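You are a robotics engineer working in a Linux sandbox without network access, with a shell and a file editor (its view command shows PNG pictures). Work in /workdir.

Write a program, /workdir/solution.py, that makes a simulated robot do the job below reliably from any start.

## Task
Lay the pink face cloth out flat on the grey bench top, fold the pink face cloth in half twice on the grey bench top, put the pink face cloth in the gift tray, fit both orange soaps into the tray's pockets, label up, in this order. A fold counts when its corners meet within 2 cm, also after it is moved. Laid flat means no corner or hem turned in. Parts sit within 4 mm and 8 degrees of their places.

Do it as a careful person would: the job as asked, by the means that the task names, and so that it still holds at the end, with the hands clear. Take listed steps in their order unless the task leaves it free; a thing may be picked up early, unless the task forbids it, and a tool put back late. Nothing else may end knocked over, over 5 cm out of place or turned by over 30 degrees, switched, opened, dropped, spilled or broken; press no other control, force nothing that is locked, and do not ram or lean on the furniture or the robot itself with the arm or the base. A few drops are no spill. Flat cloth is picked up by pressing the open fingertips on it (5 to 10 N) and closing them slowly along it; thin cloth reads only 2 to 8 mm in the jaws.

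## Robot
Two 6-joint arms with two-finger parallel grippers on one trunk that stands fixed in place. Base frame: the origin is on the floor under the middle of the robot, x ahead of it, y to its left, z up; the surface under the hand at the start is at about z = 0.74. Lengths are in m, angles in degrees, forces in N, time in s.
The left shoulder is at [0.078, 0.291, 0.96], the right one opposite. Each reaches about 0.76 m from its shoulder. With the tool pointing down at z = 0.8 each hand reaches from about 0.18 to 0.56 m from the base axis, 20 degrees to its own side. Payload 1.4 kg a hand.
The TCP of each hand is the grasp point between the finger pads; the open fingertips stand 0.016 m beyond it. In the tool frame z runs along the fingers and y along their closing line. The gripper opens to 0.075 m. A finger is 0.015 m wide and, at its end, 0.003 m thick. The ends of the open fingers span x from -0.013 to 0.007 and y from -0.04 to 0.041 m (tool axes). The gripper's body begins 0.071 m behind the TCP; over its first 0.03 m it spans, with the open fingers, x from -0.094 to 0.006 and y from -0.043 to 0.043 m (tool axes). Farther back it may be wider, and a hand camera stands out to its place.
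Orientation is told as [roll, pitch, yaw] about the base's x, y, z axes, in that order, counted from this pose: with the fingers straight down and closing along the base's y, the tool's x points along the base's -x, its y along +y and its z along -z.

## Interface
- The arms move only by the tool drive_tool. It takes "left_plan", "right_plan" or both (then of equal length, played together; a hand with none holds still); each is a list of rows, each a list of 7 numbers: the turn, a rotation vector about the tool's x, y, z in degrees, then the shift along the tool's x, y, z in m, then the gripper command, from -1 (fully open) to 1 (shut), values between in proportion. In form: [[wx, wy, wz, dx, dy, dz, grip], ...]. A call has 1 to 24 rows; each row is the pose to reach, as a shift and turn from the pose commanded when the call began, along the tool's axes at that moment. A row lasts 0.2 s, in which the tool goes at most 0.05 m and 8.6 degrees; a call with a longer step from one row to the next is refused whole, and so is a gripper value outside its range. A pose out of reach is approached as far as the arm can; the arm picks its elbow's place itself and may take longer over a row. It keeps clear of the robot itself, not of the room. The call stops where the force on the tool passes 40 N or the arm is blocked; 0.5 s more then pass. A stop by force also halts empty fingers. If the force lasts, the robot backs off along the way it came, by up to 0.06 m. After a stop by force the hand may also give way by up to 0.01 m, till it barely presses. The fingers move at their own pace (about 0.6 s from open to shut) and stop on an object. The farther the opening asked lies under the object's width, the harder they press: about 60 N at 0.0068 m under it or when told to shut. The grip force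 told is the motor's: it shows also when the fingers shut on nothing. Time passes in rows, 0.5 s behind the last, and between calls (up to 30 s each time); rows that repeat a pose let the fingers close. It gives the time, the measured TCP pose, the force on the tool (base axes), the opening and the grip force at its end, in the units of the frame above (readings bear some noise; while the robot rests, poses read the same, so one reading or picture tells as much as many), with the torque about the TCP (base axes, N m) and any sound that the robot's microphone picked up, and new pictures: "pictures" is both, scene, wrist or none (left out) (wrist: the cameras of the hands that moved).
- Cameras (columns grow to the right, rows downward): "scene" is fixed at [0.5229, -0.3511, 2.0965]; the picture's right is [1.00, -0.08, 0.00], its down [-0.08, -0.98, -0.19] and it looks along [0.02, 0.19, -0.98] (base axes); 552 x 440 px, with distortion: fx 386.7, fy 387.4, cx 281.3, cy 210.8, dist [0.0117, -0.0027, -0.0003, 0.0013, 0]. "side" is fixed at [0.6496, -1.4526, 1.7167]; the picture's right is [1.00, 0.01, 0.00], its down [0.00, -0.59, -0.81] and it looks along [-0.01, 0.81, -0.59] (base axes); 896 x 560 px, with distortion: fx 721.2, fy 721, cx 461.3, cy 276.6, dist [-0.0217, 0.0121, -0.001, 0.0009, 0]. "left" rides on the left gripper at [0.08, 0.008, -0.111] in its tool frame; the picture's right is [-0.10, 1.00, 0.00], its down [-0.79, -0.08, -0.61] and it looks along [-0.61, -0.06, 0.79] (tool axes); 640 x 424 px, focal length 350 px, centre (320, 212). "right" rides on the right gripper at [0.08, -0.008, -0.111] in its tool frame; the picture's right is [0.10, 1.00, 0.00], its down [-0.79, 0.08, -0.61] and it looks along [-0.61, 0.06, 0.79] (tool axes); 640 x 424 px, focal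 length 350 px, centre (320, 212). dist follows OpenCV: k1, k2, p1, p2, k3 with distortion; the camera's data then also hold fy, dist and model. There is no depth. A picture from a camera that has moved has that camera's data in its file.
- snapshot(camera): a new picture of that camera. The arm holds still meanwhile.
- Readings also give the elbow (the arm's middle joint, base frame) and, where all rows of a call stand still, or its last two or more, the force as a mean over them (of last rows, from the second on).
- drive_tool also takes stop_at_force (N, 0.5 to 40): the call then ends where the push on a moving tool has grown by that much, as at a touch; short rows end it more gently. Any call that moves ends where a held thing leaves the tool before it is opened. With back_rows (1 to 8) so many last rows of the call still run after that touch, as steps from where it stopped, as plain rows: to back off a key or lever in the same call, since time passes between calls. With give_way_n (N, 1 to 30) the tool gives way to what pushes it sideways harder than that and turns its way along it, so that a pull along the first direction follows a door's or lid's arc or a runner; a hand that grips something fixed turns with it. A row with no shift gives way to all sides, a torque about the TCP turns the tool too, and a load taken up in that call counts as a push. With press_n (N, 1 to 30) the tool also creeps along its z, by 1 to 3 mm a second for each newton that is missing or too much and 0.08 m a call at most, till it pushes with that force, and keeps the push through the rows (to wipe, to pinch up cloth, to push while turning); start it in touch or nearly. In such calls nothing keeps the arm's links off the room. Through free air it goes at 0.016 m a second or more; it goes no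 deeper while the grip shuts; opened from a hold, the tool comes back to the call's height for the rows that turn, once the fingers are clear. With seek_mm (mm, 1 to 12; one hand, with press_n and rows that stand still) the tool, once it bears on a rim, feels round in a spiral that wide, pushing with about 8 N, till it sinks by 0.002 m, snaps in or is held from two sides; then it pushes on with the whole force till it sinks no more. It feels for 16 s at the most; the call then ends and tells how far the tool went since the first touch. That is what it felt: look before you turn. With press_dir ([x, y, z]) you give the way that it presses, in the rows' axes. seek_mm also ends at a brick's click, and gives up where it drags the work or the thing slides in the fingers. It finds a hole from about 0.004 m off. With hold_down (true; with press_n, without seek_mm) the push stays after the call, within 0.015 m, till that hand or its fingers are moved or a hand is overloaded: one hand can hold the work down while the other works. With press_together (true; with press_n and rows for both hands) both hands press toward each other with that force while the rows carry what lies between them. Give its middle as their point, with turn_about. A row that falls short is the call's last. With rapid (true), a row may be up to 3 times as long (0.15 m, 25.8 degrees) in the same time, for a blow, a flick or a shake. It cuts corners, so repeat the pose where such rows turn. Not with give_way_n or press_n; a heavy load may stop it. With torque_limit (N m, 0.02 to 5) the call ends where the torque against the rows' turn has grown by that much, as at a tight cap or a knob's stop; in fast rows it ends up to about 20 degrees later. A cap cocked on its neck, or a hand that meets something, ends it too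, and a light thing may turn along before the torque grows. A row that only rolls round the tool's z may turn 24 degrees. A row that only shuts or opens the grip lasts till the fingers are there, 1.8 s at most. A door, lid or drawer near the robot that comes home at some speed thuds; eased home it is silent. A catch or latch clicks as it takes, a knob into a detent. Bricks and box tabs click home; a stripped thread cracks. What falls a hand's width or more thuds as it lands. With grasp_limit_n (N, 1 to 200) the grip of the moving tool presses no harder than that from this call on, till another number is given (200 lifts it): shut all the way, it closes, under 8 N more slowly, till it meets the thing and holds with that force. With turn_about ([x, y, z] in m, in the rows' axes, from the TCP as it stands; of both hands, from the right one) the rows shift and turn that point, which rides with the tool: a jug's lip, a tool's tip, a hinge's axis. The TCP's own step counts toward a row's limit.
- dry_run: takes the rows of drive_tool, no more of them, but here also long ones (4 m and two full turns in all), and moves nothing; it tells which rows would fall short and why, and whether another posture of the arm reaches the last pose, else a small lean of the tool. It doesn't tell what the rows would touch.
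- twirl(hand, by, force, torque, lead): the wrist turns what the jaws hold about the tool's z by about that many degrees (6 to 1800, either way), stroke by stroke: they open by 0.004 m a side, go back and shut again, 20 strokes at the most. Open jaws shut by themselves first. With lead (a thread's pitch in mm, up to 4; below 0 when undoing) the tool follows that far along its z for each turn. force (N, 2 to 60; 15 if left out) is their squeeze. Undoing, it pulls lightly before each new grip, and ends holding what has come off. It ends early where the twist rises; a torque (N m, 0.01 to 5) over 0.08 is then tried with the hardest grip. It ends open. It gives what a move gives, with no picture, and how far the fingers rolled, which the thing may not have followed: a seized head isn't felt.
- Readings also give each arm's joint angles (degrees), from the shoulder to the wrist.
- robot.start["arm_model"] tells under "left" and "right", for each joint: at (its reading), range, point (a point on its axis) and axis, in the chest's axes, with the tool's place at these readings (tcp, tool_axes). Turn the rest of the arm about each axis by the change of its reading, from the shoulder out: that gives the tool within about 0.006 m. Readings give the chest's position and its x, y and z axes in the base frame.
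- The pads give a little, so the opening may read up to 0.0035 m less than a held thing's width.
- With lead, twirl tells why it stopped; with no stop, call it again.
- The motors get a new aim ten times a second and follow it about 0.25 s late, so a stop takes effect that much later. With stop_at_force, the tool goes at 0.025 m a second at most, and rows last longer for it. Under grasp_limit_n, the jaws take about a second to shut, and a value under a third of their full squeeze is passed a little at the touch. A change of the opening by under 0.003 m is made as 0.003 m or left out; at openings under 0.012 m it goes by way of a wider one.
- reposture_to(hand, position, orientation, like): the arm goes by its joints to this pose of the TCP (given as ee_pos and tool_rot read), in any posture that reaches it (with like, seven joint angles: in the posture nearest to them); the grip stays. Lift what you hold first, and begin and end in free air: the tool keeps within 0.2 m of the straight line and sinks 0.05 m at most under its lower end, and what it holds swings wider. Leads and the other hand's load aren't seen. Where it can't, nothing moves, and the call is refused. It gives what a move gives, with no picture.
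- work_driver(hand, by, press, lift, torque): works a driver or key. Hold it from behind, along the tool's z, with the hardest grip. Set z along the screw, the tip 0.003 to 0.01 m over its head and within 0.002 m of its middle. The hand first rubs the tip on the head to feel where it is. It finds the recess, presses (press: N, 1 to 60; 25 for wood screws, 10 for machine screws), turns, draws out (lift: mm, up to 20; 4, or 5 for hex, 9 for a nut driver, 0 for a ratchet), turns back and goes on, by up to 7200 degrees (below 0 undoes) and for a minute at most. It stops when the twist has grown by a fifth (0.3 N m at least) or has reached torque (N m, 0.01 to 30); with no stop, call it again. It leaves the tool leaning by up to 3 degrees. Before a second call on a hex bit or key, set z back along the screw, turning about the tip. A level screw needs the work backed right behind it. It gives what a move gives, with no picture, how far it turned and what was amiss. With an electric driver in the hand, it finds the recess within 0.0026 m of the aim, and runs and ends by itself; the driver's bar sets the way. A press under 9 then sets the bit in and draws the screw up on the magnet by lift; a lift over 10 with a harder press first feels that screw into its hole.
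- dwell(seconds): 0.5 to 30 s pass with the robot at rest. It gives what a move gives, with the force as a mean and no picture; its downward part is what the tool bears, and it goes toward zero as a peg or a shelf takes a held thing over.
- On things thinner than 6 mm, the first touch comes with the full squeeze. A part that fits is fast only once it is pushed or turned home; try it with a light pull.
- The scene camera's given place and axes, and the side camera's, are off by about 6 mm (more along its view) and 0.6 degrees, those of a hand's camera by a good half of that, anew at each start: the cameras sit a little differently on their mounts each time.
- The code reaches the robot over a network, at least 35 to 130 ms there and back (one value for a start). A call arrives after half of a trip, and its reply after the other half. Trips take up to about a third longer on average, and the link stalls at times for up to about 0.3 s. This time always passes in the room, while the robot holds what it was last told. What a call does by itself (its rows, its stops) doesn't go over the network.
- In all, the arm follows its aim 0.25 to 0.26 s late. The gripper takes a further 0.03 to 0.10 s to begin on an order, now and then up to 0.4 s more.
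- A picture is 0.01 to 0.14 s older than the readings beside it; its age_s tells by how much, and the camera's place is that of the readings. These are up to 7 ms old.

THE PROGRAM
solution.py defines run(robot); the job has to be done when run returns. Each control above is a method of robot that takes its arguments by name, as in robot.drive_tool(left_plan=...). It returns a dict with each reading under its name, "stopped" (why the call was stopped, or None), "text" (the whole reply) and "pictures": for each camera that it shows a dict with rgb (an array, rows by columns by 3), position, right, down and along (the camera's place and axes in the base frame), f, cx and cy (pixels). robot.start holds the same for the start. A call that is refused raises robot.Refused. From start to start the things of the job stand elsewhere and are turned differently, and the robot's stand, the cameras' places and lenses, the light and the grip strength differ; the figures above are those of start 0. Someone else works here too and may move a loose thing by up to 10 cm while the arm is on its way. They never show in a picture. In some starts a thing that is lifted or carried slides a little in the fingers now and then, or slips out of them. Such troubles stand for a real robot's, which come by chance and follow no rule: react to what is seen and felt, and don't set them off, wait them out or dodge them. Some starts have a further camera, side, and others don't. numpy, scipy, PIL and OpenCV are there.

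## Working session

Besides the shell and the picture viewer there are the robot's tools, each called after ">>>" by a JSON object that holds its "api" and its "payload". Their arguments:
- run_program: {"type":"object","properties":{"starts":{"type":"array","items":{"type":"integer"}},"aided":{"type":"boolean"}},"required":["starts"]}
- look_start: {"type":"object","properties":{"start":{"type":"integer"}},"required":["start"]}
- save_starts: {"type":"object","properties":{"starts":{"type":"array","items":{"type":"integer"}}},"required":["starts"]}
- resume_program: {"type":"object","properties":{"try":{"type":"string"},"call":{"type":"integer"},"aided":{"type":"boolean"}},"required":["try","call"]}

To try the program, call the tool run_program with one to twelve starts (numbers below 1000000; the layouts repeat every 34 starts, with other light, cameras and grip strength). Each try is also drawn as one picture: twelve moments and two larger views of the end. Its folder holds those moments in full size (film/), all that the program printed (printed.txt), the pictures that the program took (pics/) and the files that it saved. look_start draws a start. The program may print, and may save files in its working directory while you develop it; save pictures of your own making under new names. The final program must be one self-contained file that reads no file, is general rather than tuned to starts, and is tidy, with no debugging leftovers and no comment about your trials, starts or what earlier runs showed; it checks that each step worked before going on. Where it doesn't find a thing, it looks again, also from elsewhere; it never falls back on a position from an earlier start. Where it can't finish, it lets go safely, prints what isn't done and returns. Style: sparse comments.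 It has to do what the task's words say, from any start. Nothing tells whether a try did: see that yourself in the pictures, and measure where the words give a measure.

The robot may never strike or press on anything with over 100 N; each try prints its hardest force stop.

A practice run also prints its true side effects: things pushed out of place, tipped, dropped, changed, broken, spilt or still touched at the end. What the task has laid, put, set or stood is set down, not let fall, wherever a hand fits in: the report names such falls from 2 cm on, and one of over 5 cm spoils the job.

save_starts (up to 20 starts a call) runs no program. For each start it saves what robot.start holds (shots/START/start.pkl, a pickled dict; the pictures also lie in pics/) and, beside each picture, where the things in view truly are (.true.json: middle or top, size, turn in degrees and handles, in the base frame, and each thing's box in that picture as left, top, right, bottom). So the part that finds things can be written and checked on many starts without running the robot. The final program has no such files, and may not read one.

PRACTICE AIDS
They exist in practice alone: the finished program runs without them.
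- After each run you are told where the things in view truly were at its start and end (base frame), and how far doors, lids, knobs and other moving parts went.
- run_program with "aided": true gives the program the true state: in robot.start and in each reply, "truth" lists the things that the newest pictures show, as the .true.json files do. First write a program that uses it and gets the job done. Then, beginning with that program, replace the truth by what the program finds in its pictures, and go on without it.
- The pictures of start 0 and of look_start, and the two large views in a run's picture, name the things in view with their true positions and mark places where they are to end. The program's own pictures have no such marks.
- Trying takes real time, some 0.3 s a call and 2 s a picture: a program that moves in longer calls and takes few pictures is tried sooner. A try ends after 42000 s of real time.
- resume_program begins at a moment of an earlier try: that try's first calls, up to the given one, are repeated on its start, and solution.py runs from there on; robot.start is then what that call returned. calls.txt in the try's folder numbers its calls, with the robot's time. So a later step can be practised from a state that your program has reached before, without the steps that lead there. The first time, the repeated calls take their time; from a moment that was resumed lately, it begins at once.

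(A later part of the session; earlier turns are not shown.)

```bash
cd /workdir && cat src/e_cloth.py | head -520
```

```text
# ---------------------------------------------------------------- the cloth

# The height of the cloth's silhouette by its layers; 3 stands for a heap.
EDGE = {1: 0.003, 2: 0.013, 3: 0.009, 4: 0.02}
BED_LEVEL = TRAY[2] + BED[2]
# The packet hangs by its open corner, so it is drawn down along its diagonal: (to the spine, to its left, up).
DESCENT = ((0.055, 0.075, 0.18), (0.055, 0.075, 0.13), (0.045, 0.06, 0.1), (0.028, 0.032, 0.069),
           (0.012, 0.012, 0.044), (0.002, 0.002, 0.029), (0, 0, 0.022))


class Spot:
    """A pinch at `at`, steered by the outline's point `mark`.

    At an edge, one finger pins the cloth there while the other sweeps the edge `inward` against it;
    the hand leans as it closes, so that the sweeping finger stays `step` below the pinning one.
    """

    def __init__(self, at, mark, R, inward=None, step=0.0, trim=0.0):
        self.at, self.mark, self.R, self.inward, self.step, self.trim = at, mark, R, inward, step, trim

    def pads(self, pose, width):
        """The ends of the pinning and of the sweeping finger."""
        p, R = pose
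        half = width / 2 * R[:, 1] * np.sign(R[:2, 1] @ self.inward)
        return tips(p, R) + half, tips(p, R) - half

    def stop(self, width, height, rock=0.0):
        """The fingertips' middle at an opening, with the lower one at a height, and the orientation."""
        if self.inward is None:
            return self.at, height, width, self.R
        lean = self.trim + math.asin(min((self.step + rock) / max(width, 0.016), 0.64))
        R = turn_of(-lean * np.r_[left_of(self.inward), 0]) @ self.R
        back = width / 2 * R[:2, 1] * np.sign(R[:2, 1] @ self.inward)
        return self.at - back, height + width / 2 * abs(R[2, 1]), width, R


def pair_of_grasps(places, options, room):
    """The cheapest orientations for both hands that keep them apart: (cost, orientations), or None."""
    left, right = (options[h][:50] for h in HANDS)
    for cost, *turns in sorted(((a[0] + b[0], a[1], b[1]) for a in left for b in right), key=lambda p: p[0]):
        if gap_between(*[(over(places[h], 0, R), R) for h, R in zip(HANDS, turns)]) > room:
            return cost, dict(zip(HANDS, turns))
    return None


def swing_of(point, centre, to):
    """How far the cloth turns, like a trailer, when it is dragged by a point, and how much it may buckle."""
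    angle = wrap(bearing(centre - point) - bearing(point - to))
    left = math.atan(math.tan(math.radians(angle / 2)) * math.exp(-norm(to - point) / 0.25))
    return 2 * math.degrees(left) - angle, max(abs(angle) - 65, 0)


def landing(tray, turn, off):
    """Where a pinch, `off` the packet's middle, ends on the tray's bed, and the way to the packet's spine."""
    trail = heading(bearing(tray[1][:, 0]) + turn)
    return points_of(tray, BED)[:2] + off[0] * trail + (off[1] + 0.003) * left_of(trail), trail


class Cloth:
    def __init__(self, rig):
        self.rig = rig
        self.shift = {h: np.zeros(2) for h in HANDS}
        # How much too high each hand reads its height: roughly, and on top of that at the last exact pinch.
        self.lift, self.floor = dict.fromkeys(HANDS, 0.0), dict.fromkeys(HANDS, 0.0)
        self.sighted = set()
        self.tried, self.doubled = [], []
        self.tray = None
        self.near = np.array([0.31, 0.15])
        self.ahead = np.array([1.0, 0.0])
        self.spine = left_of(self.ahead)

    def place(self, x, y):
        """A point of the work area, counted from the middle of its near side."""
        return self.near + x * self.ahead + y * left_of(self.ahead)

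    def look(self):
        """The cloth's outline, with the hands out of the way; also keeps the work area clear of the tray."""
        self.tray = self.rig.search(find_tray, 'the tray')
        outline = self.rig.search(find_cloth, 'the cloth')
        self.near[1] = np.clip(points_of(self.tray, CUBE * TRAY)[:, 1].max() + 0.2, 0.15, 0.26)
        dev_outline(outline)  #DEV
        return outline

    def sight(self, hand, points, mark, radius=0.035, search=0.04, z=0.003):
        """Update where this hand finds what an outline shows; returns the change, or None."""
        change = match_outline(self.rig.hand_view(hand), points + self.shift[hand], mark + self.shift[hand],
                               radius, search if hand in self.sighted else 0.07, z + self.lift[hand])
        log('  sight', hand, None if change is None else (change * 1000).round(), (self.shift[hand] * 1000).round(), DBG.pop('match', ''))  #DEV
        if change is not None:
            self.shift[hand] = self.shift[hand] + change
            self.sighted.add(hand)
            for other in set(HANDS) - self.sighted:
                self.shift[other] = 0.7 * self.shift[hand]
        return change

    def paths(self, ways, turns=None):
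        """Poses that take the fingertips through stops (xy, height, opening, orientation), the wrists leaning apart."""
        paths = {h: [] for h in ways}
        for stops in zip(*ways.values()):
            axis = np.r_[left_of(unit(stops[0][0] - stops[-1][0])), 0]
            for tilt in np.radians(np.arange(0, 25, 2)):
                poses = [leaning(h, stop[0] + self.shift[h], stop[1] + self.lift[h],
                                 turn_of(SIGN[h] * tilt * axis) @ (stop[3] if len(stop) > 3 else turns[h]))
                         for h, stop in zip(ways, stops)]
                if len(poses) < 2 or gap_between(*poses) > 0.028:
                    break
            for hand, pose, stop in zip(ways, poses, stops):
                paths[hand].append((*pose, stop[2] if len(stop) > 2 else None))
        return paths

    def hover(self, shape, spots, width, layers, radius=0.035):
        """Bring the open fingers over the spots as the hands' own cameras see them."""
        rig, height = self.rig, 0.014 + 0.005 * layers

        def above(z):
            return self.paths({h: [s.stop(width, z)] for h, s in spots.items()})

        high = {h: path[0][:2] for h, path in above(height + 0.055).items()}
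        if not rig.travel(high, width, then=above(height + 0.022), hold=1, pictures='wrist'):
            return False
        for look in range(3):
            changes = [self.sight(h, shape, s.mark, radius, z=EDGE[layers]) for h, s in spots.items()]
            if any(c is None for c in changes):
                self.shift, self.sighted = {h: np.zeros(2) for h in HANDS}, set()
                return False
            if look and max(map(norm, changes)) < 0.008:
                break
            if not rig.move(above(height), step=0.012, hold=1, check=True):
                return False
            rig.settle(list(spots), 0.003, 2)
            rig.stay(list(spots), pictures='wrist')
        return True

    def gauge(self, hand, shape, spot, layers):
        """Note the point of the cloth on which the inner finger has come down; returns how far it is off."""
        p, R = self.rig.pose(hand)
        pad = spot.pads((p, R), self.rig.width(hand))[0]
        level = pad[2] + min(0.007 * R[2, 0], -0.013 * R[2, 0]) - BENCH - self.lift[hand]
        self.floor[hand] = level - 0.0015 * layers
        change = self.sight(hand, shape, spot.mark, 0.022, 0.02, level + EDGE[layers] - EDGE[1])
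        if change is not None and layers > 1:
            # The finger's dent bends the edges ahead, so only the nearest one is trusted.
            self.shift[hand] = self.shift[hand] - change + (change @ spot.inward) * spot.inward
        off, spot.at = pad[:2] - self.shift[hand] - spot.at, pad[:2] - self.shift[hand]
        log(f'  gauge {hand[0]} in={off @ spot.inward * 1000:.1f} side={off @ left_of(spot.inward) * 1000:.1f} level={level * 1000:.1f}')  #DEV
        return off

    def is_level(self, hands, width):
        """Learn at what height the fingertips meet the bench; True if that is about where they were meant to."""
        errors = {}
        for hand in hands:
            p, R = self.rig.pose(hand)
            errors[hand] = tips(p, R)[2] - width / 2 * abs(R[2, 1]) - BENCH - self.lift[hand] - 0.0025
            self.lift[hand] = np.clip(self.lift[hand] + errors[hand], -0.02, 0.025)
            log('  level' if abs(errors[hand]) < 0.007 else 'NOTE level', hand, round(1000 * errors[hand], 1), round(1000 * self.lift[hand], 1))  #DEV
        return max(map(abs, errors.values())) < 0.007

    def pinch(self, shape, spots, width, layers=1, exact=False, push=6.0, level=0.0):
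        """Pinch the cloth at the spots; False if it is not there or not caught."""
        rig = self.rig

        def close(hands, widths, lift=0.0, rock=0.0, **options):
            paths = self.paths({h: [s.stop(w, level + lift + 0.001, rock) for w in widths] for h, s in spots.items()})
            return rig.move({h: paths[h] for h in hands}, **options)

        def touch(start, rock, **options):
            close(spots, [width], start, rock, step=0.008)
            close(spots, [width], 0.0, rock, push=4.0, hold=2, **options)
            dev_show(rig, list(spots), 'touch')  #DEV

        def heights(finger):
            return {h: s.pads(rig.pose(h), width)[finger][2] for h, s in spots.items()}

        for tries in range(3):
            if not self.hover(shape, spots, width, layers):
                return False
            if layers == 3:
                break
            touch(0.003, 0.007 * exact)
            if tries == 2 or self.is_level(spots, width):
                break
            rig.rise(spots, 0.06)
        if exact:
            bench, clear = heights(1), 0.01 + 0.005 * layers
            for tries in range(3):
                shifts, wanted = dict(self.shift), {h: s.at for h, s in spots.items()}
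                close(spots, [width], clear, -0.005, step=0.012)
                touch(0.003 * layers, -0.005, pictures='wrist')
                cloth = heights(0)
                offs = {h: self.gauge(h, shape, s, layers) for h, s in spots.items()}
                if tries == 2 or all(abs(offs[h] @ s.inward) < 0.005 and norm(offs[h]) < 0.01 for h, s in spots.items()):
                    break
                log('NOTE again')  #DEV
                close(spots, [width], clear, -0.005, step=0.012)
                for hand, spot in spots.items():
                    spot.at, self.shift[hand] = wanted[hand], shifts[hand] - 0.8 * offs[hand]
            bias = 0.001 if layers < 4 else -0.003
            if layers == 4: bias = VAR.get('bias', bias)  #DEV
            for hand, spot in spots.items():
                spot.trim = np.clip(cloth[hand] - bench[hand] - spot.step - bias, -0.005, 0.005) / width
                log(f'  LEVEL {hand[0]} layers={layers} bench={(bench[hand] - BENCH) * 1000:.1f} step={(cloth[hand] - bench[hand]) * 1000:.1f} trim={math.degrees(spot.trim):.1f}')  #DEV
        elif layers == 3 and not close(spots, [width], step=0.008):
            return False
        # Small changes of the opening get lost, so the last one is large.
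        widths = [*np.linspace(width, 0.013, math.ceil((width - 0.013) / 0.0045) + 1), 0.0012 * exact]
        if not close(spots, widths, push=push, hold=3):
            close(spots, [0], push=push, hold=2)
        dev_show(rig, list(spots), 'pinch')  #DEV
        slack = [h for h in spots if rig.squeeze(h) < 5]
        if slack:
            close(slack, [0.008, 0], push=push, hold=3)
            dev_show(rig, slack, 'regrip')  #DEV
        return all(rig.width(h) > 0.001 for h in spots)

    def carry(self, ways, turns=None, step=0.02, **options):
        """Take the fingertips through their stops; False if the cloth is lost on the way."""
        done = self.rig.move(self.paths(ways, turns), step=step, check=True, **options)
        dev_show(self.rig, list(ways), 'carry')  #DEV
        return done and all(self.rig.width(h) > 0.0008 for h in ways)

    def let_go(self):
        """Bring whatever is held down to the bench, open and lift off."""
        rig, width = self.rig, 0.045
        paths = {}
        for hand in HANDS:
            p, R = rig.arms[hand].goal
            if tips(p, R)[2] > BENCH + 0.045 and 0.0008 < rig.width(hand) < 0.025:
                paths[hand] = [(*leaning(hand, tips(p, R)[:2], 0.04, R), None)]
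        if paths:
            rig.move(paths)
        poses = {h: rig.arms[h].goal for h in HANDS if rig.arms[h].width < 0.025}
        if poses:
            rig.move({h: [(p + f * width / 2 * abs(R[2, 1]) * UP, R, f * width) for f in (0.3, 0.65, 1)]
                      for h, (p, R) in poses.items()}, hold=1)
        rig.rise(HANDS, 0.1)

    def attempt(self, step, *details):
        """Make a step, let go whatever comes of it, and look again."""
        if NOW[0] > VAR['cap']: raise TimeoutError  #DEV
        try:
            step(*details)
        except (Failed, self.rig.robot.Refused) as why:
            print(f'A step was cut short: {why}')
            log('NOTE cut short', why)  #DEV
        self.let_go()
        return self.look()

    # Spreading

    def staleness(self, xy):
        return sum(norm(xy - old) < 0.03 for old in self.tried[-10:] + 4 * self.doubled)

    def hems(self, outline):
        """Pairs of corners that may be the ends of one hem: (doubt, corner, next corner), the likeliest first."""
        corners = [c for c in outline.corners if sum(norm(c.xy - old) < 0.045 for old in self.doubled) < 2]
        found = []
        for i, a in enumerate(corners):
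            for b in (corners[(i + k) % len(corners)] for k in (1, 2, 3)[:len(corners) - 1]):
                length = norm(b.xy - a.xy)
                doubt = (abs(length - CLOTH) + outline.bulge(a, b)
                         + 0.002 * (max(a.angle - 100, 0) + max(b.angle - 100, 0)))
                if doubt < 0.065 and length < CLOTH + 0.02:
                    found.append((1000 * doubt + 5 * (self.staleness(a.xy) + self.staleness(b.xy)), a, b))
        return sorted(found, key=lambda f: f[0])

    def lay_stop(self, hand, x, z):
        return self.place(0.025 + x, SIGN[hand] * (CLOTH / 2 - 0.018)), z

    def hem_holds(self, a, b):
        """Ways for both hands to take a hem by its ends: (cost, spots, orientations at the end)."""
        inward = left_of(unit(b.xy - a.xy))
        for pair, by_edge in itertools.product(((a, b), (b, a)), (True, False)):
            ends, side = dict(zip(HANDS, pair)), unit(pair[0].xy - pair[1].xy)
            square = wrap(bearing(left_of(self.ahead)) - bearing(side))
            if abs(square) > 92:
                continue
            if by_edge:
                places = {h: c.xy - SIGN[h] * 0.018 * side + 0.012 * inward for h, c in ends.items()}
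                options = {h: grasps(h, places[h] + self.shift[h], along(inward, 7), 20) for h in HANDS}
            else:
                places = {h: c.xy + 0.02 * c.inward for h, c in ends.items()}
                options = {h: grasps(h, places[h] + self.shift[h], across(c.inward), 40) for h, c in ends.items()}
            for hand in HANDS:
                xy, z = self.lay_stop(hand, 0, 0)
                finals = [tool(yaw_of(R) + square, 12) for _, R in options[hand]]
                options[hand] = [o for o, R in zip(options[hand], finals)
                                 if abs(wrap(yaw_of(R) - bearing(xy - base_of(hand)[:2]))) < 106]
            found = pair_of_grasps(places, options, 0.025)
            if found:
                cost, turns = found
                spots = {h: Spot(places[h] + 0.016 * inward, c.xy, turns[h], inward) if by_edge
                         else Spot(places[h], c.xy, turns[h]) for h, c in ends.items()}
                cost = (0.2 * cost + 0.1 * abs(square) + 0.5 * max(abs(square) - 68, 0)
                        + (0 if by_edge else 15 + 20 * (pair[0] is b)))
                yield cost, spots, {h: tool(yaw_of(turns[h]) + square, 12) for h in HANDS}

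    def hang_and_lay(self, outline, spots, turns):
        """Lift a hem till the cloth hangs free, then draw it down flat toward the robot."""
        log('LAY', 'corner' if spots['left'].inward is None else 'edge', *[s.mark.round(2) for s in spots.values()])  #DEV

        def ways(*stops):
            return {h: [self.lay_stop(h, share * x, z) for x, z in stops] for h in HANDS}

        share = 1.0
        while share > 0.75 and max(norm(way[0][0] + self.shift[h] - base_of(h)[:2])
                                   for h, way in ways((0.34, 0)).items()) > 0.73:
            share -= 0.02

        self.tried += [s.mark for s in spots.values()]
        if not (self.pinch(outline.points, spots, 0.044)
                and self.carry({h: [(s.at, 0.04)] for h, s in spots.items()}, {h: s.R for h, s in spots.items()})):
            return
        # A thick hold may be a crease and not a corner: it is used only when met for the second time.
        doubled = [h for h in spots if self.rig.width(h) > 0.0056]
        if doubled and not self.doubled:
            log('NOTE doubled')  #DEV
            self.doubled = [spots[h].mark for h in doubled]
            return
        self.doubled = 2 * [self.place(0, SIGN[h] * CLOTH / 2) for h in doubled]
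        if self.carry(ways((0.15, 0.2), (0.26, 0.31), (0.34, 0.295)), turns, 0.03, hold=3):
            self.carry(ways((0.34, 0.275), (0.34, 0.275), (0.25, 0.24), (0.16, 0.165), (0.095, 0.09), (0.06, 0.055),
                            (0.035, 0.032), (0.015, 0.017), (0, 0.008)), turns, 0.12, rapid=True)

    def drags_to_bring(self, outline, a, b):
        """Drags by either end of a hem, costed by how well it then lies for both hands."""
        drags = []
        for corner, other, sign in ((a, b, 1), (b, a, -1)):
            for x in np.arange(0.0, 0.26, 0.03):
                for y in np.arange(-0.13, 0.2, 0.03):
                    to = self.place(x, y)
                    swing, buckle = swing_of(corner.xy, outline.centre, to)
                    if buckle < 20 and norm(to - corner.xy) > 0.05:
                        end = to + rz(math.radians(swing))[:2, :2] @ (other.xy - corner.xy)
                        cost = (norm(to - self.place(0.04, 0.13 * sign)) ** 2
                                + norm(end - self.place(0.04, -0.13 * sign)) ** 2
                                + 20 * min((end - self.near) @ self.ahead + 0.03, 0) ** 2)
                        drags.append((cost + 0.01 * self.staleness(corner.xy) + 0.001 * buckle, corner, to))
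        return drags

    def drags_to_open(self, outline):
        """Long outward drags, by the corners that look most like the cloth's own."""
        drags = []
        for corner in outline.corners:
            for x, y, cost in ((-0.03, 0.12, 0), (-0.03, 0.04, 3), (0, -0.12, 15), (0.24, 0.17, 45), (0.2, -0.1, 55)):
                to = self.place(x, y)
                way = to - corner.xy
                if norm(way) > 0.08:
                    cost += (2 * max(corner.angle - 100, 0) + 15 * self.staleness(corner.xy)
                             + 20 * unit(way) @ corner.inward + 250 * (corner.xy - outline.centre) @ self.ahead
                             + 200 * max(0.23 - norm(way), 0) + 1.5 * swing_of(corner.xy, outline.centre, to)[1])
                    drags.append((cost, corner, to))
        return drags

    def within_reach(self, drags):
        """For each corner its cheapest drag that a hand can make: (hand, spot, where to)."""
        options, done = {}, set()
        for _, corner, to in sorted(drags, key=lambda d: d[0]):
            at = corner.xy + 0.02 * corner.inward
            if corner not in options:
                options[corner] = [(*o, h) for h in HANDS
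                                   for o in grasps(h, at + self.shift[h], across(corner.inward), 60)[:1]]
            usable = [o for o in options[corner] if norm(to - base_of(o[2])[:2]) < 0.62]
            if usable and corner not in done:
                done.add(corner)
                _, R, hand = min(usable, key=lambda o: o[0])
                yield hand, Spot(at, corner.xy, R), to

    def drag(self, outline, hand, spot, to):
        self.tried.append(spot.mark)
        log('PULL', hand, spot.mark, to)  #DEV
        if self.pinch(outline.points, {hand: spot}, 0.044, 3):
            way, azimuth = to - spot.mark, bearing(to - base_of(hand)[:2])
            yaw = wrap(yaw_of(spot.R) - azimuth) + swing_of(spot.mark, outline.centre, to)[0]
            if self.carry({hand: [(spot.at + 0.15 * way, 0.04)]}, {hand: spot.R}, 0.03):
                self.doubled = []
                self.carry({hand: [(spot.at + 0.9 * way, 0.025), (spot.at + way, 0.007)]},
                           {hand: tool(azimuth + np.clip(yaw, -95, 95))}, 0.03)

    def shake_out(self, outline):
        """Lift the cloth by one point till it hangs free, and draw it down over the work area."""
        holds = []
        for corner, depth in itertools.product(outline.corners, (0.025, 0.045, 0.07)):
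            at = corner.xy + depth * corner.inward
            inside, outside = -self.overhang(at), (abs(self.in_tray(at)) - TRAY[:2]).max()
            for hand in HANDS if max(inside, outside) > 0.033 else ():
                holds += [(cost + 600 * depth + 25 * self.staleness(corner.xy), hand, Spot(at, corner.xy, R), inside > 0)
                          for cost, R in grasps(hand, at + self.shift[hand], across(corner.inward), 60)[:1]]
        if not holds:
            raise Failed('no hand can pinch the cloth')
        _, hand, spot, on_bed = min(holds, key=lambda h: h[0])
        log('SHAKE', hand, spot.at, on_bed)  #DEV
        self.tried.append(spot.mark)
        self.doubled = []
        base, near = base_of(hand)[:2], self.place(0, 0.05 * SIGN[hand] - 0.03)
        far = near + 0.22 * self.ahead
        far = base + min(norm(far - base), 0.62) * unit(far - base)
        turn = {hand: tool(bearing(far - base))}
        if (self.pinch(outline.points, {hand: spot}, 0.044, 3, level=BED_LEVEL * on_bed)
                and self.carry({hand: [(spot.at, 0.1)]}, {hand: spot.R})
                and self.carry({hand: [(spot.at, 0.33), (far, 0.4)]}, turn, 0.035, hold=4)):
            self.carry({hand: [(far, 0.3), ((far + near) / 2, 0.1), (near, 0.025), (near, 0.007)]}, turn, 0.035)

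    def moves(self, outline):
        """The moves that may spread the cloth further, the best first."""
        hems = self.hems(outline) if outline.area > 0.56 * CLOTH ** 2 else []
        holds = [(doubt + cost, *hold) for doubt, *hem in hems[:4] for cost, *hold in self.hem_holds(*hem)]
        log('  holds', [round(h[0]) for h in holds], [round(h[0]) for h in hems])  #DEV
        for cost, *hold in sorted(holds, key=lambda h: h[0])[:3]:
            if cost < hems[0][0] + 55:
                yield self.hang_and_lay, *hold
        for drags in [self.drags_to_bring(outline, *hem[1:]) for hem in hems[:1]] + [self.drags_to_open(outline)]:
            for drag in self.within_reach(drags):
                yield self.drag, *drag
        yield self.shake_out,

    def spread(self, outline, tangled):
        """Work on the cloth till it lies flat where both hands can fold it."""
        stuck, best, idle = 0, 0.0, 6 * tangled
        for _ in range(40):
            if outline.is_flat() and self.near_corners(outline):
                return outline
            if outline.area > best + 0.002:
                best, idle = outline.area, idle * (not best)
            if idle > 5 or self.touches_tray(outline):
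                moves, best, idle = [(self.shake_out,)], 0.0, -1
            else:
                moves = list(itertools.islice(self.moves(outline), stuck // 2 + 1))
            move, *details = moves[stuck // 2 % len(moves)]
            before, outline = outline, self.attempt(move, outline, *details)
            stuck, idle = stuck + 1 if outline.is_like(before) else 0, idle + 1
        raise Failed('the cloth does not lie flat')

    # Folding

    def frame_of(self, outline, ahead=None):
        """The outline's corners, near left, near right, far right, far left, and its axes."""
        quad = outline.quad()
        quad = np.roll(quad, -int(np.argmin((quad + np.roll(quad, -1, 0)) @ (self.ahead if ahead is None else ahead))), 0)
        return quad, unit(quad[2] + quad[3] - quad[0] - quad[1]), unit(quad[0] + quad[3] - quad[1] - quad[2])

    def steady(self, hand, *poses, least=-12):
        """Orientations of one pitch for the fingertips at places (xy, yaw, roll), or None."""
        for pitch in sorted(range(least, 45, 2), key=abs):
            turns = [tool(yaw, pitch, roll) for _, yaw, roll in poses]
            places = [xy + self.shift[hand] for xy, *_ in poses]
            if all(reaches(hand, over(xy + k * unit(xy - base_of(hand)[:2]), z, R), R)
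                   for xy, R in zip(places, turns) for k, z in ((-0.006, -0.02), (0.012, 0), (0.012, 0.04))):
                return turns
        return None

    def near_corners(self, outline):
        """The pinches for the first fold, if the flat cloth lies well for it."""
        quad, u, v = self.frame_of(outline)
        if norm((quad[0] + quad[1]) / 2 - self.near) > 0.07 or u @ self.ahead < 0.95:
            return None
        spots = {}
        for hand, corner in zip(HANDS, quad):
            s = SIGN[hand]
            at, yaw = corner - s * 0.022 * v + 0.036 * u, bearing(-s * v)
            turns = self.steady(hand, (at - 0.019 * u, yaw, s * 5), (corner - s * 0.022 * v + 0.13 * u, yaw, 0), least=14)
            if not turns:
                return None
            spots[hand] = Spot(at, corner, turns[1], u, 0.003)
        return spots

    def unroll(self, pins, level, width, rock=0.0, sweep=0.0):
        """Undo a pinch: one finger pins the layers down while the other lets their edge out.

        The pinning finger leaves by a `sweep` over the edge, which lays it down if it still stands.
        """
        def stop(spot, w, z, out):
            xy, *rest = spot.stop(w, z, rock * w)
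            return xy - out * sweep * spot.inward, *rest

        def stops(*steps):
            return {h: [stop(s, w, self.floor[h] + level + z, out) for w, z, out in steps] for h, s in pins.items()}

        widths = np.linspace(0.014, width, math.ceil((width - 0.014) / 0.009) + 1)
        self.carry(stops(*[(w, 0, 0) for w in widths]), hold=1)
        self.carry(stops((width, 0.009, 0), (width, 0.018, 0.1), (width, 0.025, 0.8), (width, 0.047, 1)))

    def spans(self, hands, way, layers):
        """The length of the fold's lower part as each hand sees it, or None."""
        spans = []
        for hand in hands:
            out = left_of(way) * SIGN[hand]
            heights = self.lift[hand] + self.floor[hand] + np.array([0.001 + 0.004 * layers, 0.011 * layers])
            spans.append(span_of(self.rig.hand_view(hand), tips(*self.rig.pose(hand))[:2], way, out, heights))
        log('  SPAN', [s and round(1000 * s, 1) for s in spans], 0)  #DEV
        return None if None in spans else np.array(spans)

    def lay_on(self, shape, marks, ends, turns, way, layers, stages):
        """Bring held edges down on `ends` by sight, steeply so that nothing slides, and let them unroll.

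        Each stage is (stops, search, trust, spans, gains). The cameras look along the hem and judge that
        distance poorly, so it counts only by a share. The crease is steered to `spans` from the far edge.
        The gains are for its place, for its slant, and for taking back what earlier stages have pulled.
        """
        rig, start, side, ends, pulled = self.rig, dict(self.shift), left_of(way), dict(ends), 0.0

        def approach(*stops, **options):
            return self.carry({h: [(xy - x * way, self.floor[h] + z) for x, z in stops] for h, xy in ends.items()},
                              turns, 0.015, hold=1, **options)

        for stops, search, trust, wanted, gains in stages:
            if not approach(*stops):
                break
            if search < 0.03:
                rig.settle(list(ends), 0.002, 2)
            rig.stay(list(ends), pictures='wrist')
            before = dict(self.shift)
            for hand in ends:
                self.sight(hand, shape, marks[hand], 0.022, search, self.floor[hand] + EDGE[layers] + 0.001)
            seen = np.array([self.shift[h] - start[h] for h in ends])
            # Where the lower layer has swung round, the upper one unrolls aslant.
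            swing = (seen[0] - seen[1]) @ way + 0.021 if len(seen) > 1 else 0.0
            aside = trust * np.clip(seen.mean(0) @ side + 0.22 * swing, -0.025, 0.025)
            log('  ASIDE', round(1000 * swing), (seen @ side * 1000).round(), round(1000 * aside))  #DEV
            for hand, change in zip(ends, seen):
```

```bash
cd /workdir && sed -n 520,740p src/e_cloth.py; cat src/g_run.py src/x38.py src/x31.py
```

```text
            for hand, change in zip(ends, seen):
                self.shift[hand] = self.shift[hand] + (aside - change @ side) * side
            spans = self.spans(ends, way, layers) if wanted else None
            if spans is not None and abs(spans - wanted).max() < 0.025:
                lag, moved = spans - wanted, np.mean([self.shift[h] - before[h] for h in ends], 0) @ way
                pull = gains[0] * lag.mean() - moved - gains[2] * pulled
                slant, pulled = gains[1] * np.clip(lag[0] - lag[-1], -0.01, 0.01), pulled + pull
                ends = {h: xy + (pull + SIGN[h] * slant) * way - 0.3 * slant * side for h, xy in ends.items()}
            dev_track('lay', self, *VAR['uv'])  #DEV
        else:
            level = 0.003 + 0.005 * layers
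            pins = {h: Spot(xy - 0.003 * way, None, tool(yaw_of(turns[h]), pitch_of(turns[h])), -way)
                    for h, xy in ends.items()}
            if approach((0.005, 0.018 + 0.008 * layers), (0, 0.004 + 0.008 * layers)):
                self.carry({h: [(*s.stop(0.006, self.floor[h] + level)[:2], None, s.R)] for h, s in pins.items()},
                           None, 0.008, hold=1)
                self.unroll(pins, level, 0.04 + 0.006 * layers, -0.3, 0.03 * (layers == 1))
        self.shift = start

    def first_fold(self, outline):
        """Lift the near hem till the rest has slid closer, then lay it on the far hem."""
        log('FOLD1')  #DEV
        quad, u, v = self.frame_of(outline)
        dev_order(quad); VAR['uv'] = u, v  #DEV
        spots = self.near_corners(outline)
        if not self.pinch(quad, spots, 0.048, exact=True):
            return
        slid, ends = quad - 0.115 * u, {}
        marks, turns = dict(zip(HANDS, slid[:1:-1])), {h: s.R for h, s in spots.items()}
        for hand, spot in spots.items():
            grip = spot.at - spot.mark
            short = grip @ u + 0.005 + 0.005 * SIGN[hand]
            # The upper layer is set off to the right, as the inner layers creep out in the second fold.
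            ends[hand] = marks[hand] - short * u + (grip @ v - 0.0155) * v
            log('BITE', hand, round(1000 * grip @ u), round(1000 * grip @ v), self.rig.width(hand))  #DEV
        if self.carry({h: [(s.at + 0.003 * u, 0.03), (s.at - 0.04 * u, 0.145)] for h, s in spots.items()}, turns):
            self.lay_on(slid, marks, ends, turns, u, 1,
                        [([(0.101, 0.085), (0.091, 0.06)], 0.06, 0.4, None, None),
                         ([(0.062, 0.075), (0.04, 0.068)], 0.04, 0.9, (0.1295, 0.139), (1.3, 0.25, 0)),
                         ([(0.04, 0.068)], 0.03, 0.95, (0.129, 0.137), (1.2, 0.25, 0)),
                         ([(0.022, 0.055), (0.015, 0.044)], 0.02, 0.95, (0.124, 0.129), (0.6, 0.5, 0)),
                         ([(0.012, 0.04)], 0.02, 0.95, (0.1235, 0.128), (1.3, 0.25, 0.42))])

    def drift(self, quad, u, v, R):
        """How much farther ahead the left hand finds the first crease at its right end than at its left one."""
        ahead = []
        for corner, inward in ((quad[1], v), (quad[0], -v)):
            spot = Spot(corner + 0.04 * inward + 0.035 * u, corner + 0.035 * inward, R)
            if not self.hover(quad, {'left': spot}, 0.053, 4, 0.03):
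                return 0.0
            ahead.append(self.shift['left'] @ u)
        log('DRIFT', round(1000 * (ahead[0] - ahead[1]), 1))  #DEV
        return np.clip(ahead[0] - ahead[1], -0.012, 0.012)

    def second_fold(self, outline, least):
        """Lay the strip's left end on its right one, if the jaws hold a thickness of at `least` that."""
        log('FOLD2')  #DEV
        rig, hand, bite, inset = self.rig, 'left', 0.039, 0.05
        quad, u, v = self.frame_of(outline)
        VAR['uv'] = u, v  #DEV
        left, right = unit(quad[0] - quad[3]), unit(quad[1] - quad[2])
        edge, end = quad[3] + inset * left, quad[2] + inset * right
        turns = self.steady(hand, (edge, bearing(u), 0), (end + bite * v, bearing(u), 0), least=0)
        if not turns:
            return self.slide(quad, self.place(0.09, 0))
        spot = Spot(edge - bite * v, quad[3] + 0.5 * inset * left, turns[0], -v, 0.006)
        drift = self.drift(quad, u, v, turns[0])
        if not self.pinch(quad, {hand: spot}, bite + 0.014, 2, True, push=8.0):
            return
        # The hand keeps its distance from the first crease.
        crease = unit(quad[0] - quad[1])
        end = spot.at + ((end + edge - 2 * spot.at) @ v + 0.004) * crease + (0.85 * drift + 0.001) * u
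        rise = [(spot.at + f * (end - spot.at), z) for f, z in ((0.3, 0.085), (0.45, 0.095))]
        if (self.carry({hand: [(spot.at - 0.004 * v, 0.025, None, spot.stop(0, 0)[3])]}) and rig.width(hand) > least
                and self.carry({hand: rise}, {hand: turns[0]}) and rig.width(hand) > least):
            self.lay_on(quad, {hand: quad[2]}, {hand: end}, {hand: turns[1]}, -v, 2,
                        [([(0.062, 0.096)], 0.06, 0.2, None, None),
                         ([(0.042, 0.088), (0.022, 0.07)], 0.04, 0.2, (0.136,), (0.9, 0, 0)),
                         ([(0.011, 0.053)], 0.02, 0.2, (0.132,), (1.0, 0, 0))])
        else:
            log('NOTE thin', rig.width(hand))  #DEV
            # The lower layer is slipping out: draw the end back taut and let it settle.
            self.carry({hand: [(spot.at + 0.008 * v, 0.04, None, turns[0])]})
            self.carry({hand: [(spot.at + 0.02 * v, 0.04, 0.04), (spot.at + 0.035 * v, 0.05, 0.06)]},
                       {hand: turns[0]}, 0.008)

    # Stowing

    def slide(self, quad, to):
        """Press the open fingers on the folded cloth and shift it as a whole."""
        log('SLIDE', quad.mean(0), to)  #DEV
        at = quad.mean(0)
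        for hand in sorted(HANDS, key=lambda h: norm(at - base_of(h)[:2])):
            yaw = bearing(at - base_of(hand)[:2])
            turns = self.steady(hand, (at, yaw, 0), (to, yaw, 0))
            if turns:
                break
        else:
            raise Failed('the folded cloth is out of reach')
        turn = {hand: turns[0]}
        if (self.hover(quad, {hand: Spot(at, at, turns[0])}, 0.056, 4, 0.07)
                and self.carry({hand: [(at, 0.012)]}, turn, 0.01)
                and self.carry({hand: [(at, 0.009)]}, turn, push=5.0, hold=1)):
            self.carry({hand: [(to, 0.009)]}, turn, 0.01, push=5.0, hold=1)

    def in_tray(self, points):
        return (points - self.tray[0][:2]) @ self.tray[1][:2, :2]

    def overhang(self, points):
        """How far the points reach beyond the tray's bed."""
        return abs(self.in_tray(points) - BED[:2]).max() - HALF_BED

    def stow_plan(self, at, inward, off):
        """How best to pinch the packet at a place and land it: (orientation, turn in the tray), or None."""
        hand, plans, yaw = 'right', [], bearing(inward) - 90
        poses = (at - 0.025 * inward, yaw, 8), (at, yaw, 40)
        for turn in (0, 90, 180, 270):
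            end, trail = landing(self.tray, turn, off)
            azimuth, final = bearing(end - base_of(hand)[:2]), bearing(trail) - 90
            if abs(wrap(final - azimuth)) < 100:
                both = self.steady(hand, *poses, (end, final, 35), (end + 0.06 * trail, final, 40),
                                   (end - 0.025 * trail, final, 10), least=-4)
                turns = both or self.steady(hand, *poses, least=-4)
                if turns:
                    pitch = pitch_of(turns[0])
                    plans.append((abs(pitch) + 50 * (not both) + 0.1 * abs(wrap(final - yaw)), tool(yaw, pitch), turn))
        log('  plans', [(round(c), round(pitch_of(R)), t) for c, R, t in plans])  #DEV
        return min(plans, key=lambda p: p[0])[1:] if plans else None

    def stow(self, outline, least):
        """Scoop the packet up beside its open corner and draw it down into the tray."""
        log('STOW')  #DEV
        rig, hand, bite = self.rig, 'right', 0.054
        quad, u, v = self.frame_of(outline, self.spine)
        at, axes = quad[1] + 0.02 * unit(quad[0] - quad[1]) + bite * u, np.array([u, v])
        plan = self.stow_plan(at, u, axes @ (at - quad.mean(0)))
        if not plan:
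            return self.slide(quad, self.place(0.06, -0.07))
        R, turn = plan
        spot = Spot(at, quad[1] + 0.02 * v, R, u, 0.012)

        def goal(tray):
            end, trail = landing(tray, turn, axes @ (spot.at - quad.mean(0)))
            return Spot(end, None, rz(math.radians(bearing(trail) - bearing(u))) @ R, trail, 0.008, spot.trim)

        def down(*stops, **options):
            return self.carry({hand: [(end.at + x * end.inward + y * left_of(end.inward),
                                       self.floor[hand] + BED_LEVEL + z, None,
                                       end.stop(0, 0, 0.004 * (z > 0.03))[3]) for x, y, z in stops]}, **options)

        # The tray is sighted by the hand that is to land the packet, while its view is still free.
        end = goal(self.tray)
        above = self.paths({hand: [((end.at + points_of(self.tray, BED)[:2]) / 2, 0.13)]}, {hand: end.R})
        rig.travel({hand: above[hand][0][:2]}, 0.06, hold=1, pictures='wrist')
        shift = np.r_[self.shift[hand], 0]
        seen = sight_tray(rig.hand_view(hand), (self.tray[0] + shift, self.tray[1]), 0.8)
        log('  tray', None if seen is None else (seen[0] - self.tray[0] - shift) * 1000, DBG); DBG.clear()  #DEV
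        if not self.pinch(quad, {hand: spot}, bite + 0.018, 4, True, 8.0):
            return
        rig.stay([hand], pictures='wrist'); dev_state('held', u, v)  #DEV
        if rig.width(hand) < least:
            log('NOTE thin', rig.width(hand))  #DEV
            return self.unroll({hand: spot}, 0.013, bite + 0.012)
        end = goal(self.tray if seen is None else (seen[0] - np.r_[self.shift[hand], 0], seen[1]))
        if not (self.carry({hand: [(spot.at + x * u, z) for x, z in ((0.005, 0.045), (0.025, 0.095), (0.03, 0.18))]},
                           {hand: spot.stop(0, 0)[3]})
                and down(DESCENT[0], step=0.025, hold=1)):
            return
        now = find_tray(rig.fixed_view(), 0.5)
        log('  tray now', None if now is None else (now[0] - self.tray[0]) * 1000, DBG); DBG.clear()  #DEV
        if now is not None and norm(now[0] - self.tray[0]) > 0.03:
            anew = goal((now[0], now[1]))
            if norm(anew.at - end.at) > 0.025:
                log('NOTE tray moved', anew.at - end.at)  #DEV
                end = anew
                down(DESCENT[0], step=0.025, hold=1)
        if down(*DESCENT[1:-2], step=0.012) and down(*DESCENT[-2:], step=0.01, hold=1):
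            self.spine = end.inward
            rig.stay([hand], pictures='wrist'); dev_state('down', self.spine, left_of(self.spine))  #DEV
            self.unroll({hand: end}, 0.013 + BED_LEVEL, bite + 0.012)
            rig.stay([hand], pictures='wrist')  #DEV

    # The whole

    def fold(self, outline):
        """Fold the flat cloth twice."""
        outline = self.attempt(self.first_fold, outline)
        dev_state('fold1', *VAR['uv'])  #DEV
        for least in (0.0058, 0.0058, 0.0058, 0.003, 0.003):
            if not outline.is_folded(1, 0.5):
                break
            self.spine = left_of(self.frame_of(outline)[1])
            outline = self.attempt(self.second_fold, outline, least)
            dev_state('fold2', self.spine, left_of(self.spine))  #DEV
        return outline

    def put_in(self, outline):
        """Stow the packet as long as it lies folded on the bench."""
        for least in (0.007, 0.007, 0.007, 0.005, 0.005):
            if not outline.is_folded(0.5, 0.5) or self.touches_tray(outline):
                break
            outline = self.attempt(self.stow, outline, least)
            dev_state('stow', self.spine, left_of(self.spine)); dev_tray(self, outline)  #DEV
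        return outline

    def touches_tray(self, outline):
        return (abs(self.in_tray(outline.points)) < TRAY[:2] - 0.004).all(1).any()

    def finish(self):
        """Spread, fold and stow the cloth, beginning anew whenever it comes undone."""
        outline = self.look()
        for rounds in range(8):
            outline = self.spread(outline, rounds and outline.area < 0.56 * CLOTH ** 2)
            outline = self.put_in(self.fold(outline))
            if outline.is_folded(0.5, 0.5) and self.overhang(outline.points) < 0.012:
                return
        raise Failed('the cloth does not lie folded in the tray')


def run(robot):
    rig = Rig(robot)
    cloth, soaps = Cloth(rig), Soaps(rig)
    left = ['folding the cloth and putting it in the tray', 'fitting the soaps']
    try:
        for step in (cloth.finish, soaps.fill):
            step()
            left.pop(0)
    except (Failed, robot.Refused) as why:
        print(f'Not done: {" and ".join(left)} ({why}).')
    try:
        cloth.let_go()
        rig.park()
    except (Failed, robot.Refused) as why:
        print(f'The hands could not be parked ({why}).')
real_run=run
def run(robot):
    dev_reply(robot.start); VAR['cap']=CAP
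    Soaps.fill=lambda self:None
    put=Cloth.put_in
    def put_in(self, outline):
        if not outline.is_folded(0.5,0.5): return outline
        VAR['cap']=CAP+80; put(self, outline); raise TimeoutError
    Cloth.put_in=put_in
    try: real_run(robot)
    except TimeoutError: pass
    except Exception: log('  | EXC',traceback.format_exc()[-600:])
    log('END',NOW[0],dev_misfit())
CAP=240
real_run=run
def run(robot):
    dev_reply(robot.start); VAR['cap']=CAP
    try: real_run(robot)
    except Exception: log('  | EXC',traceback.format_exc()[-600:])
    log('END',NOW[0],dev_misfit())
CAP=420
```

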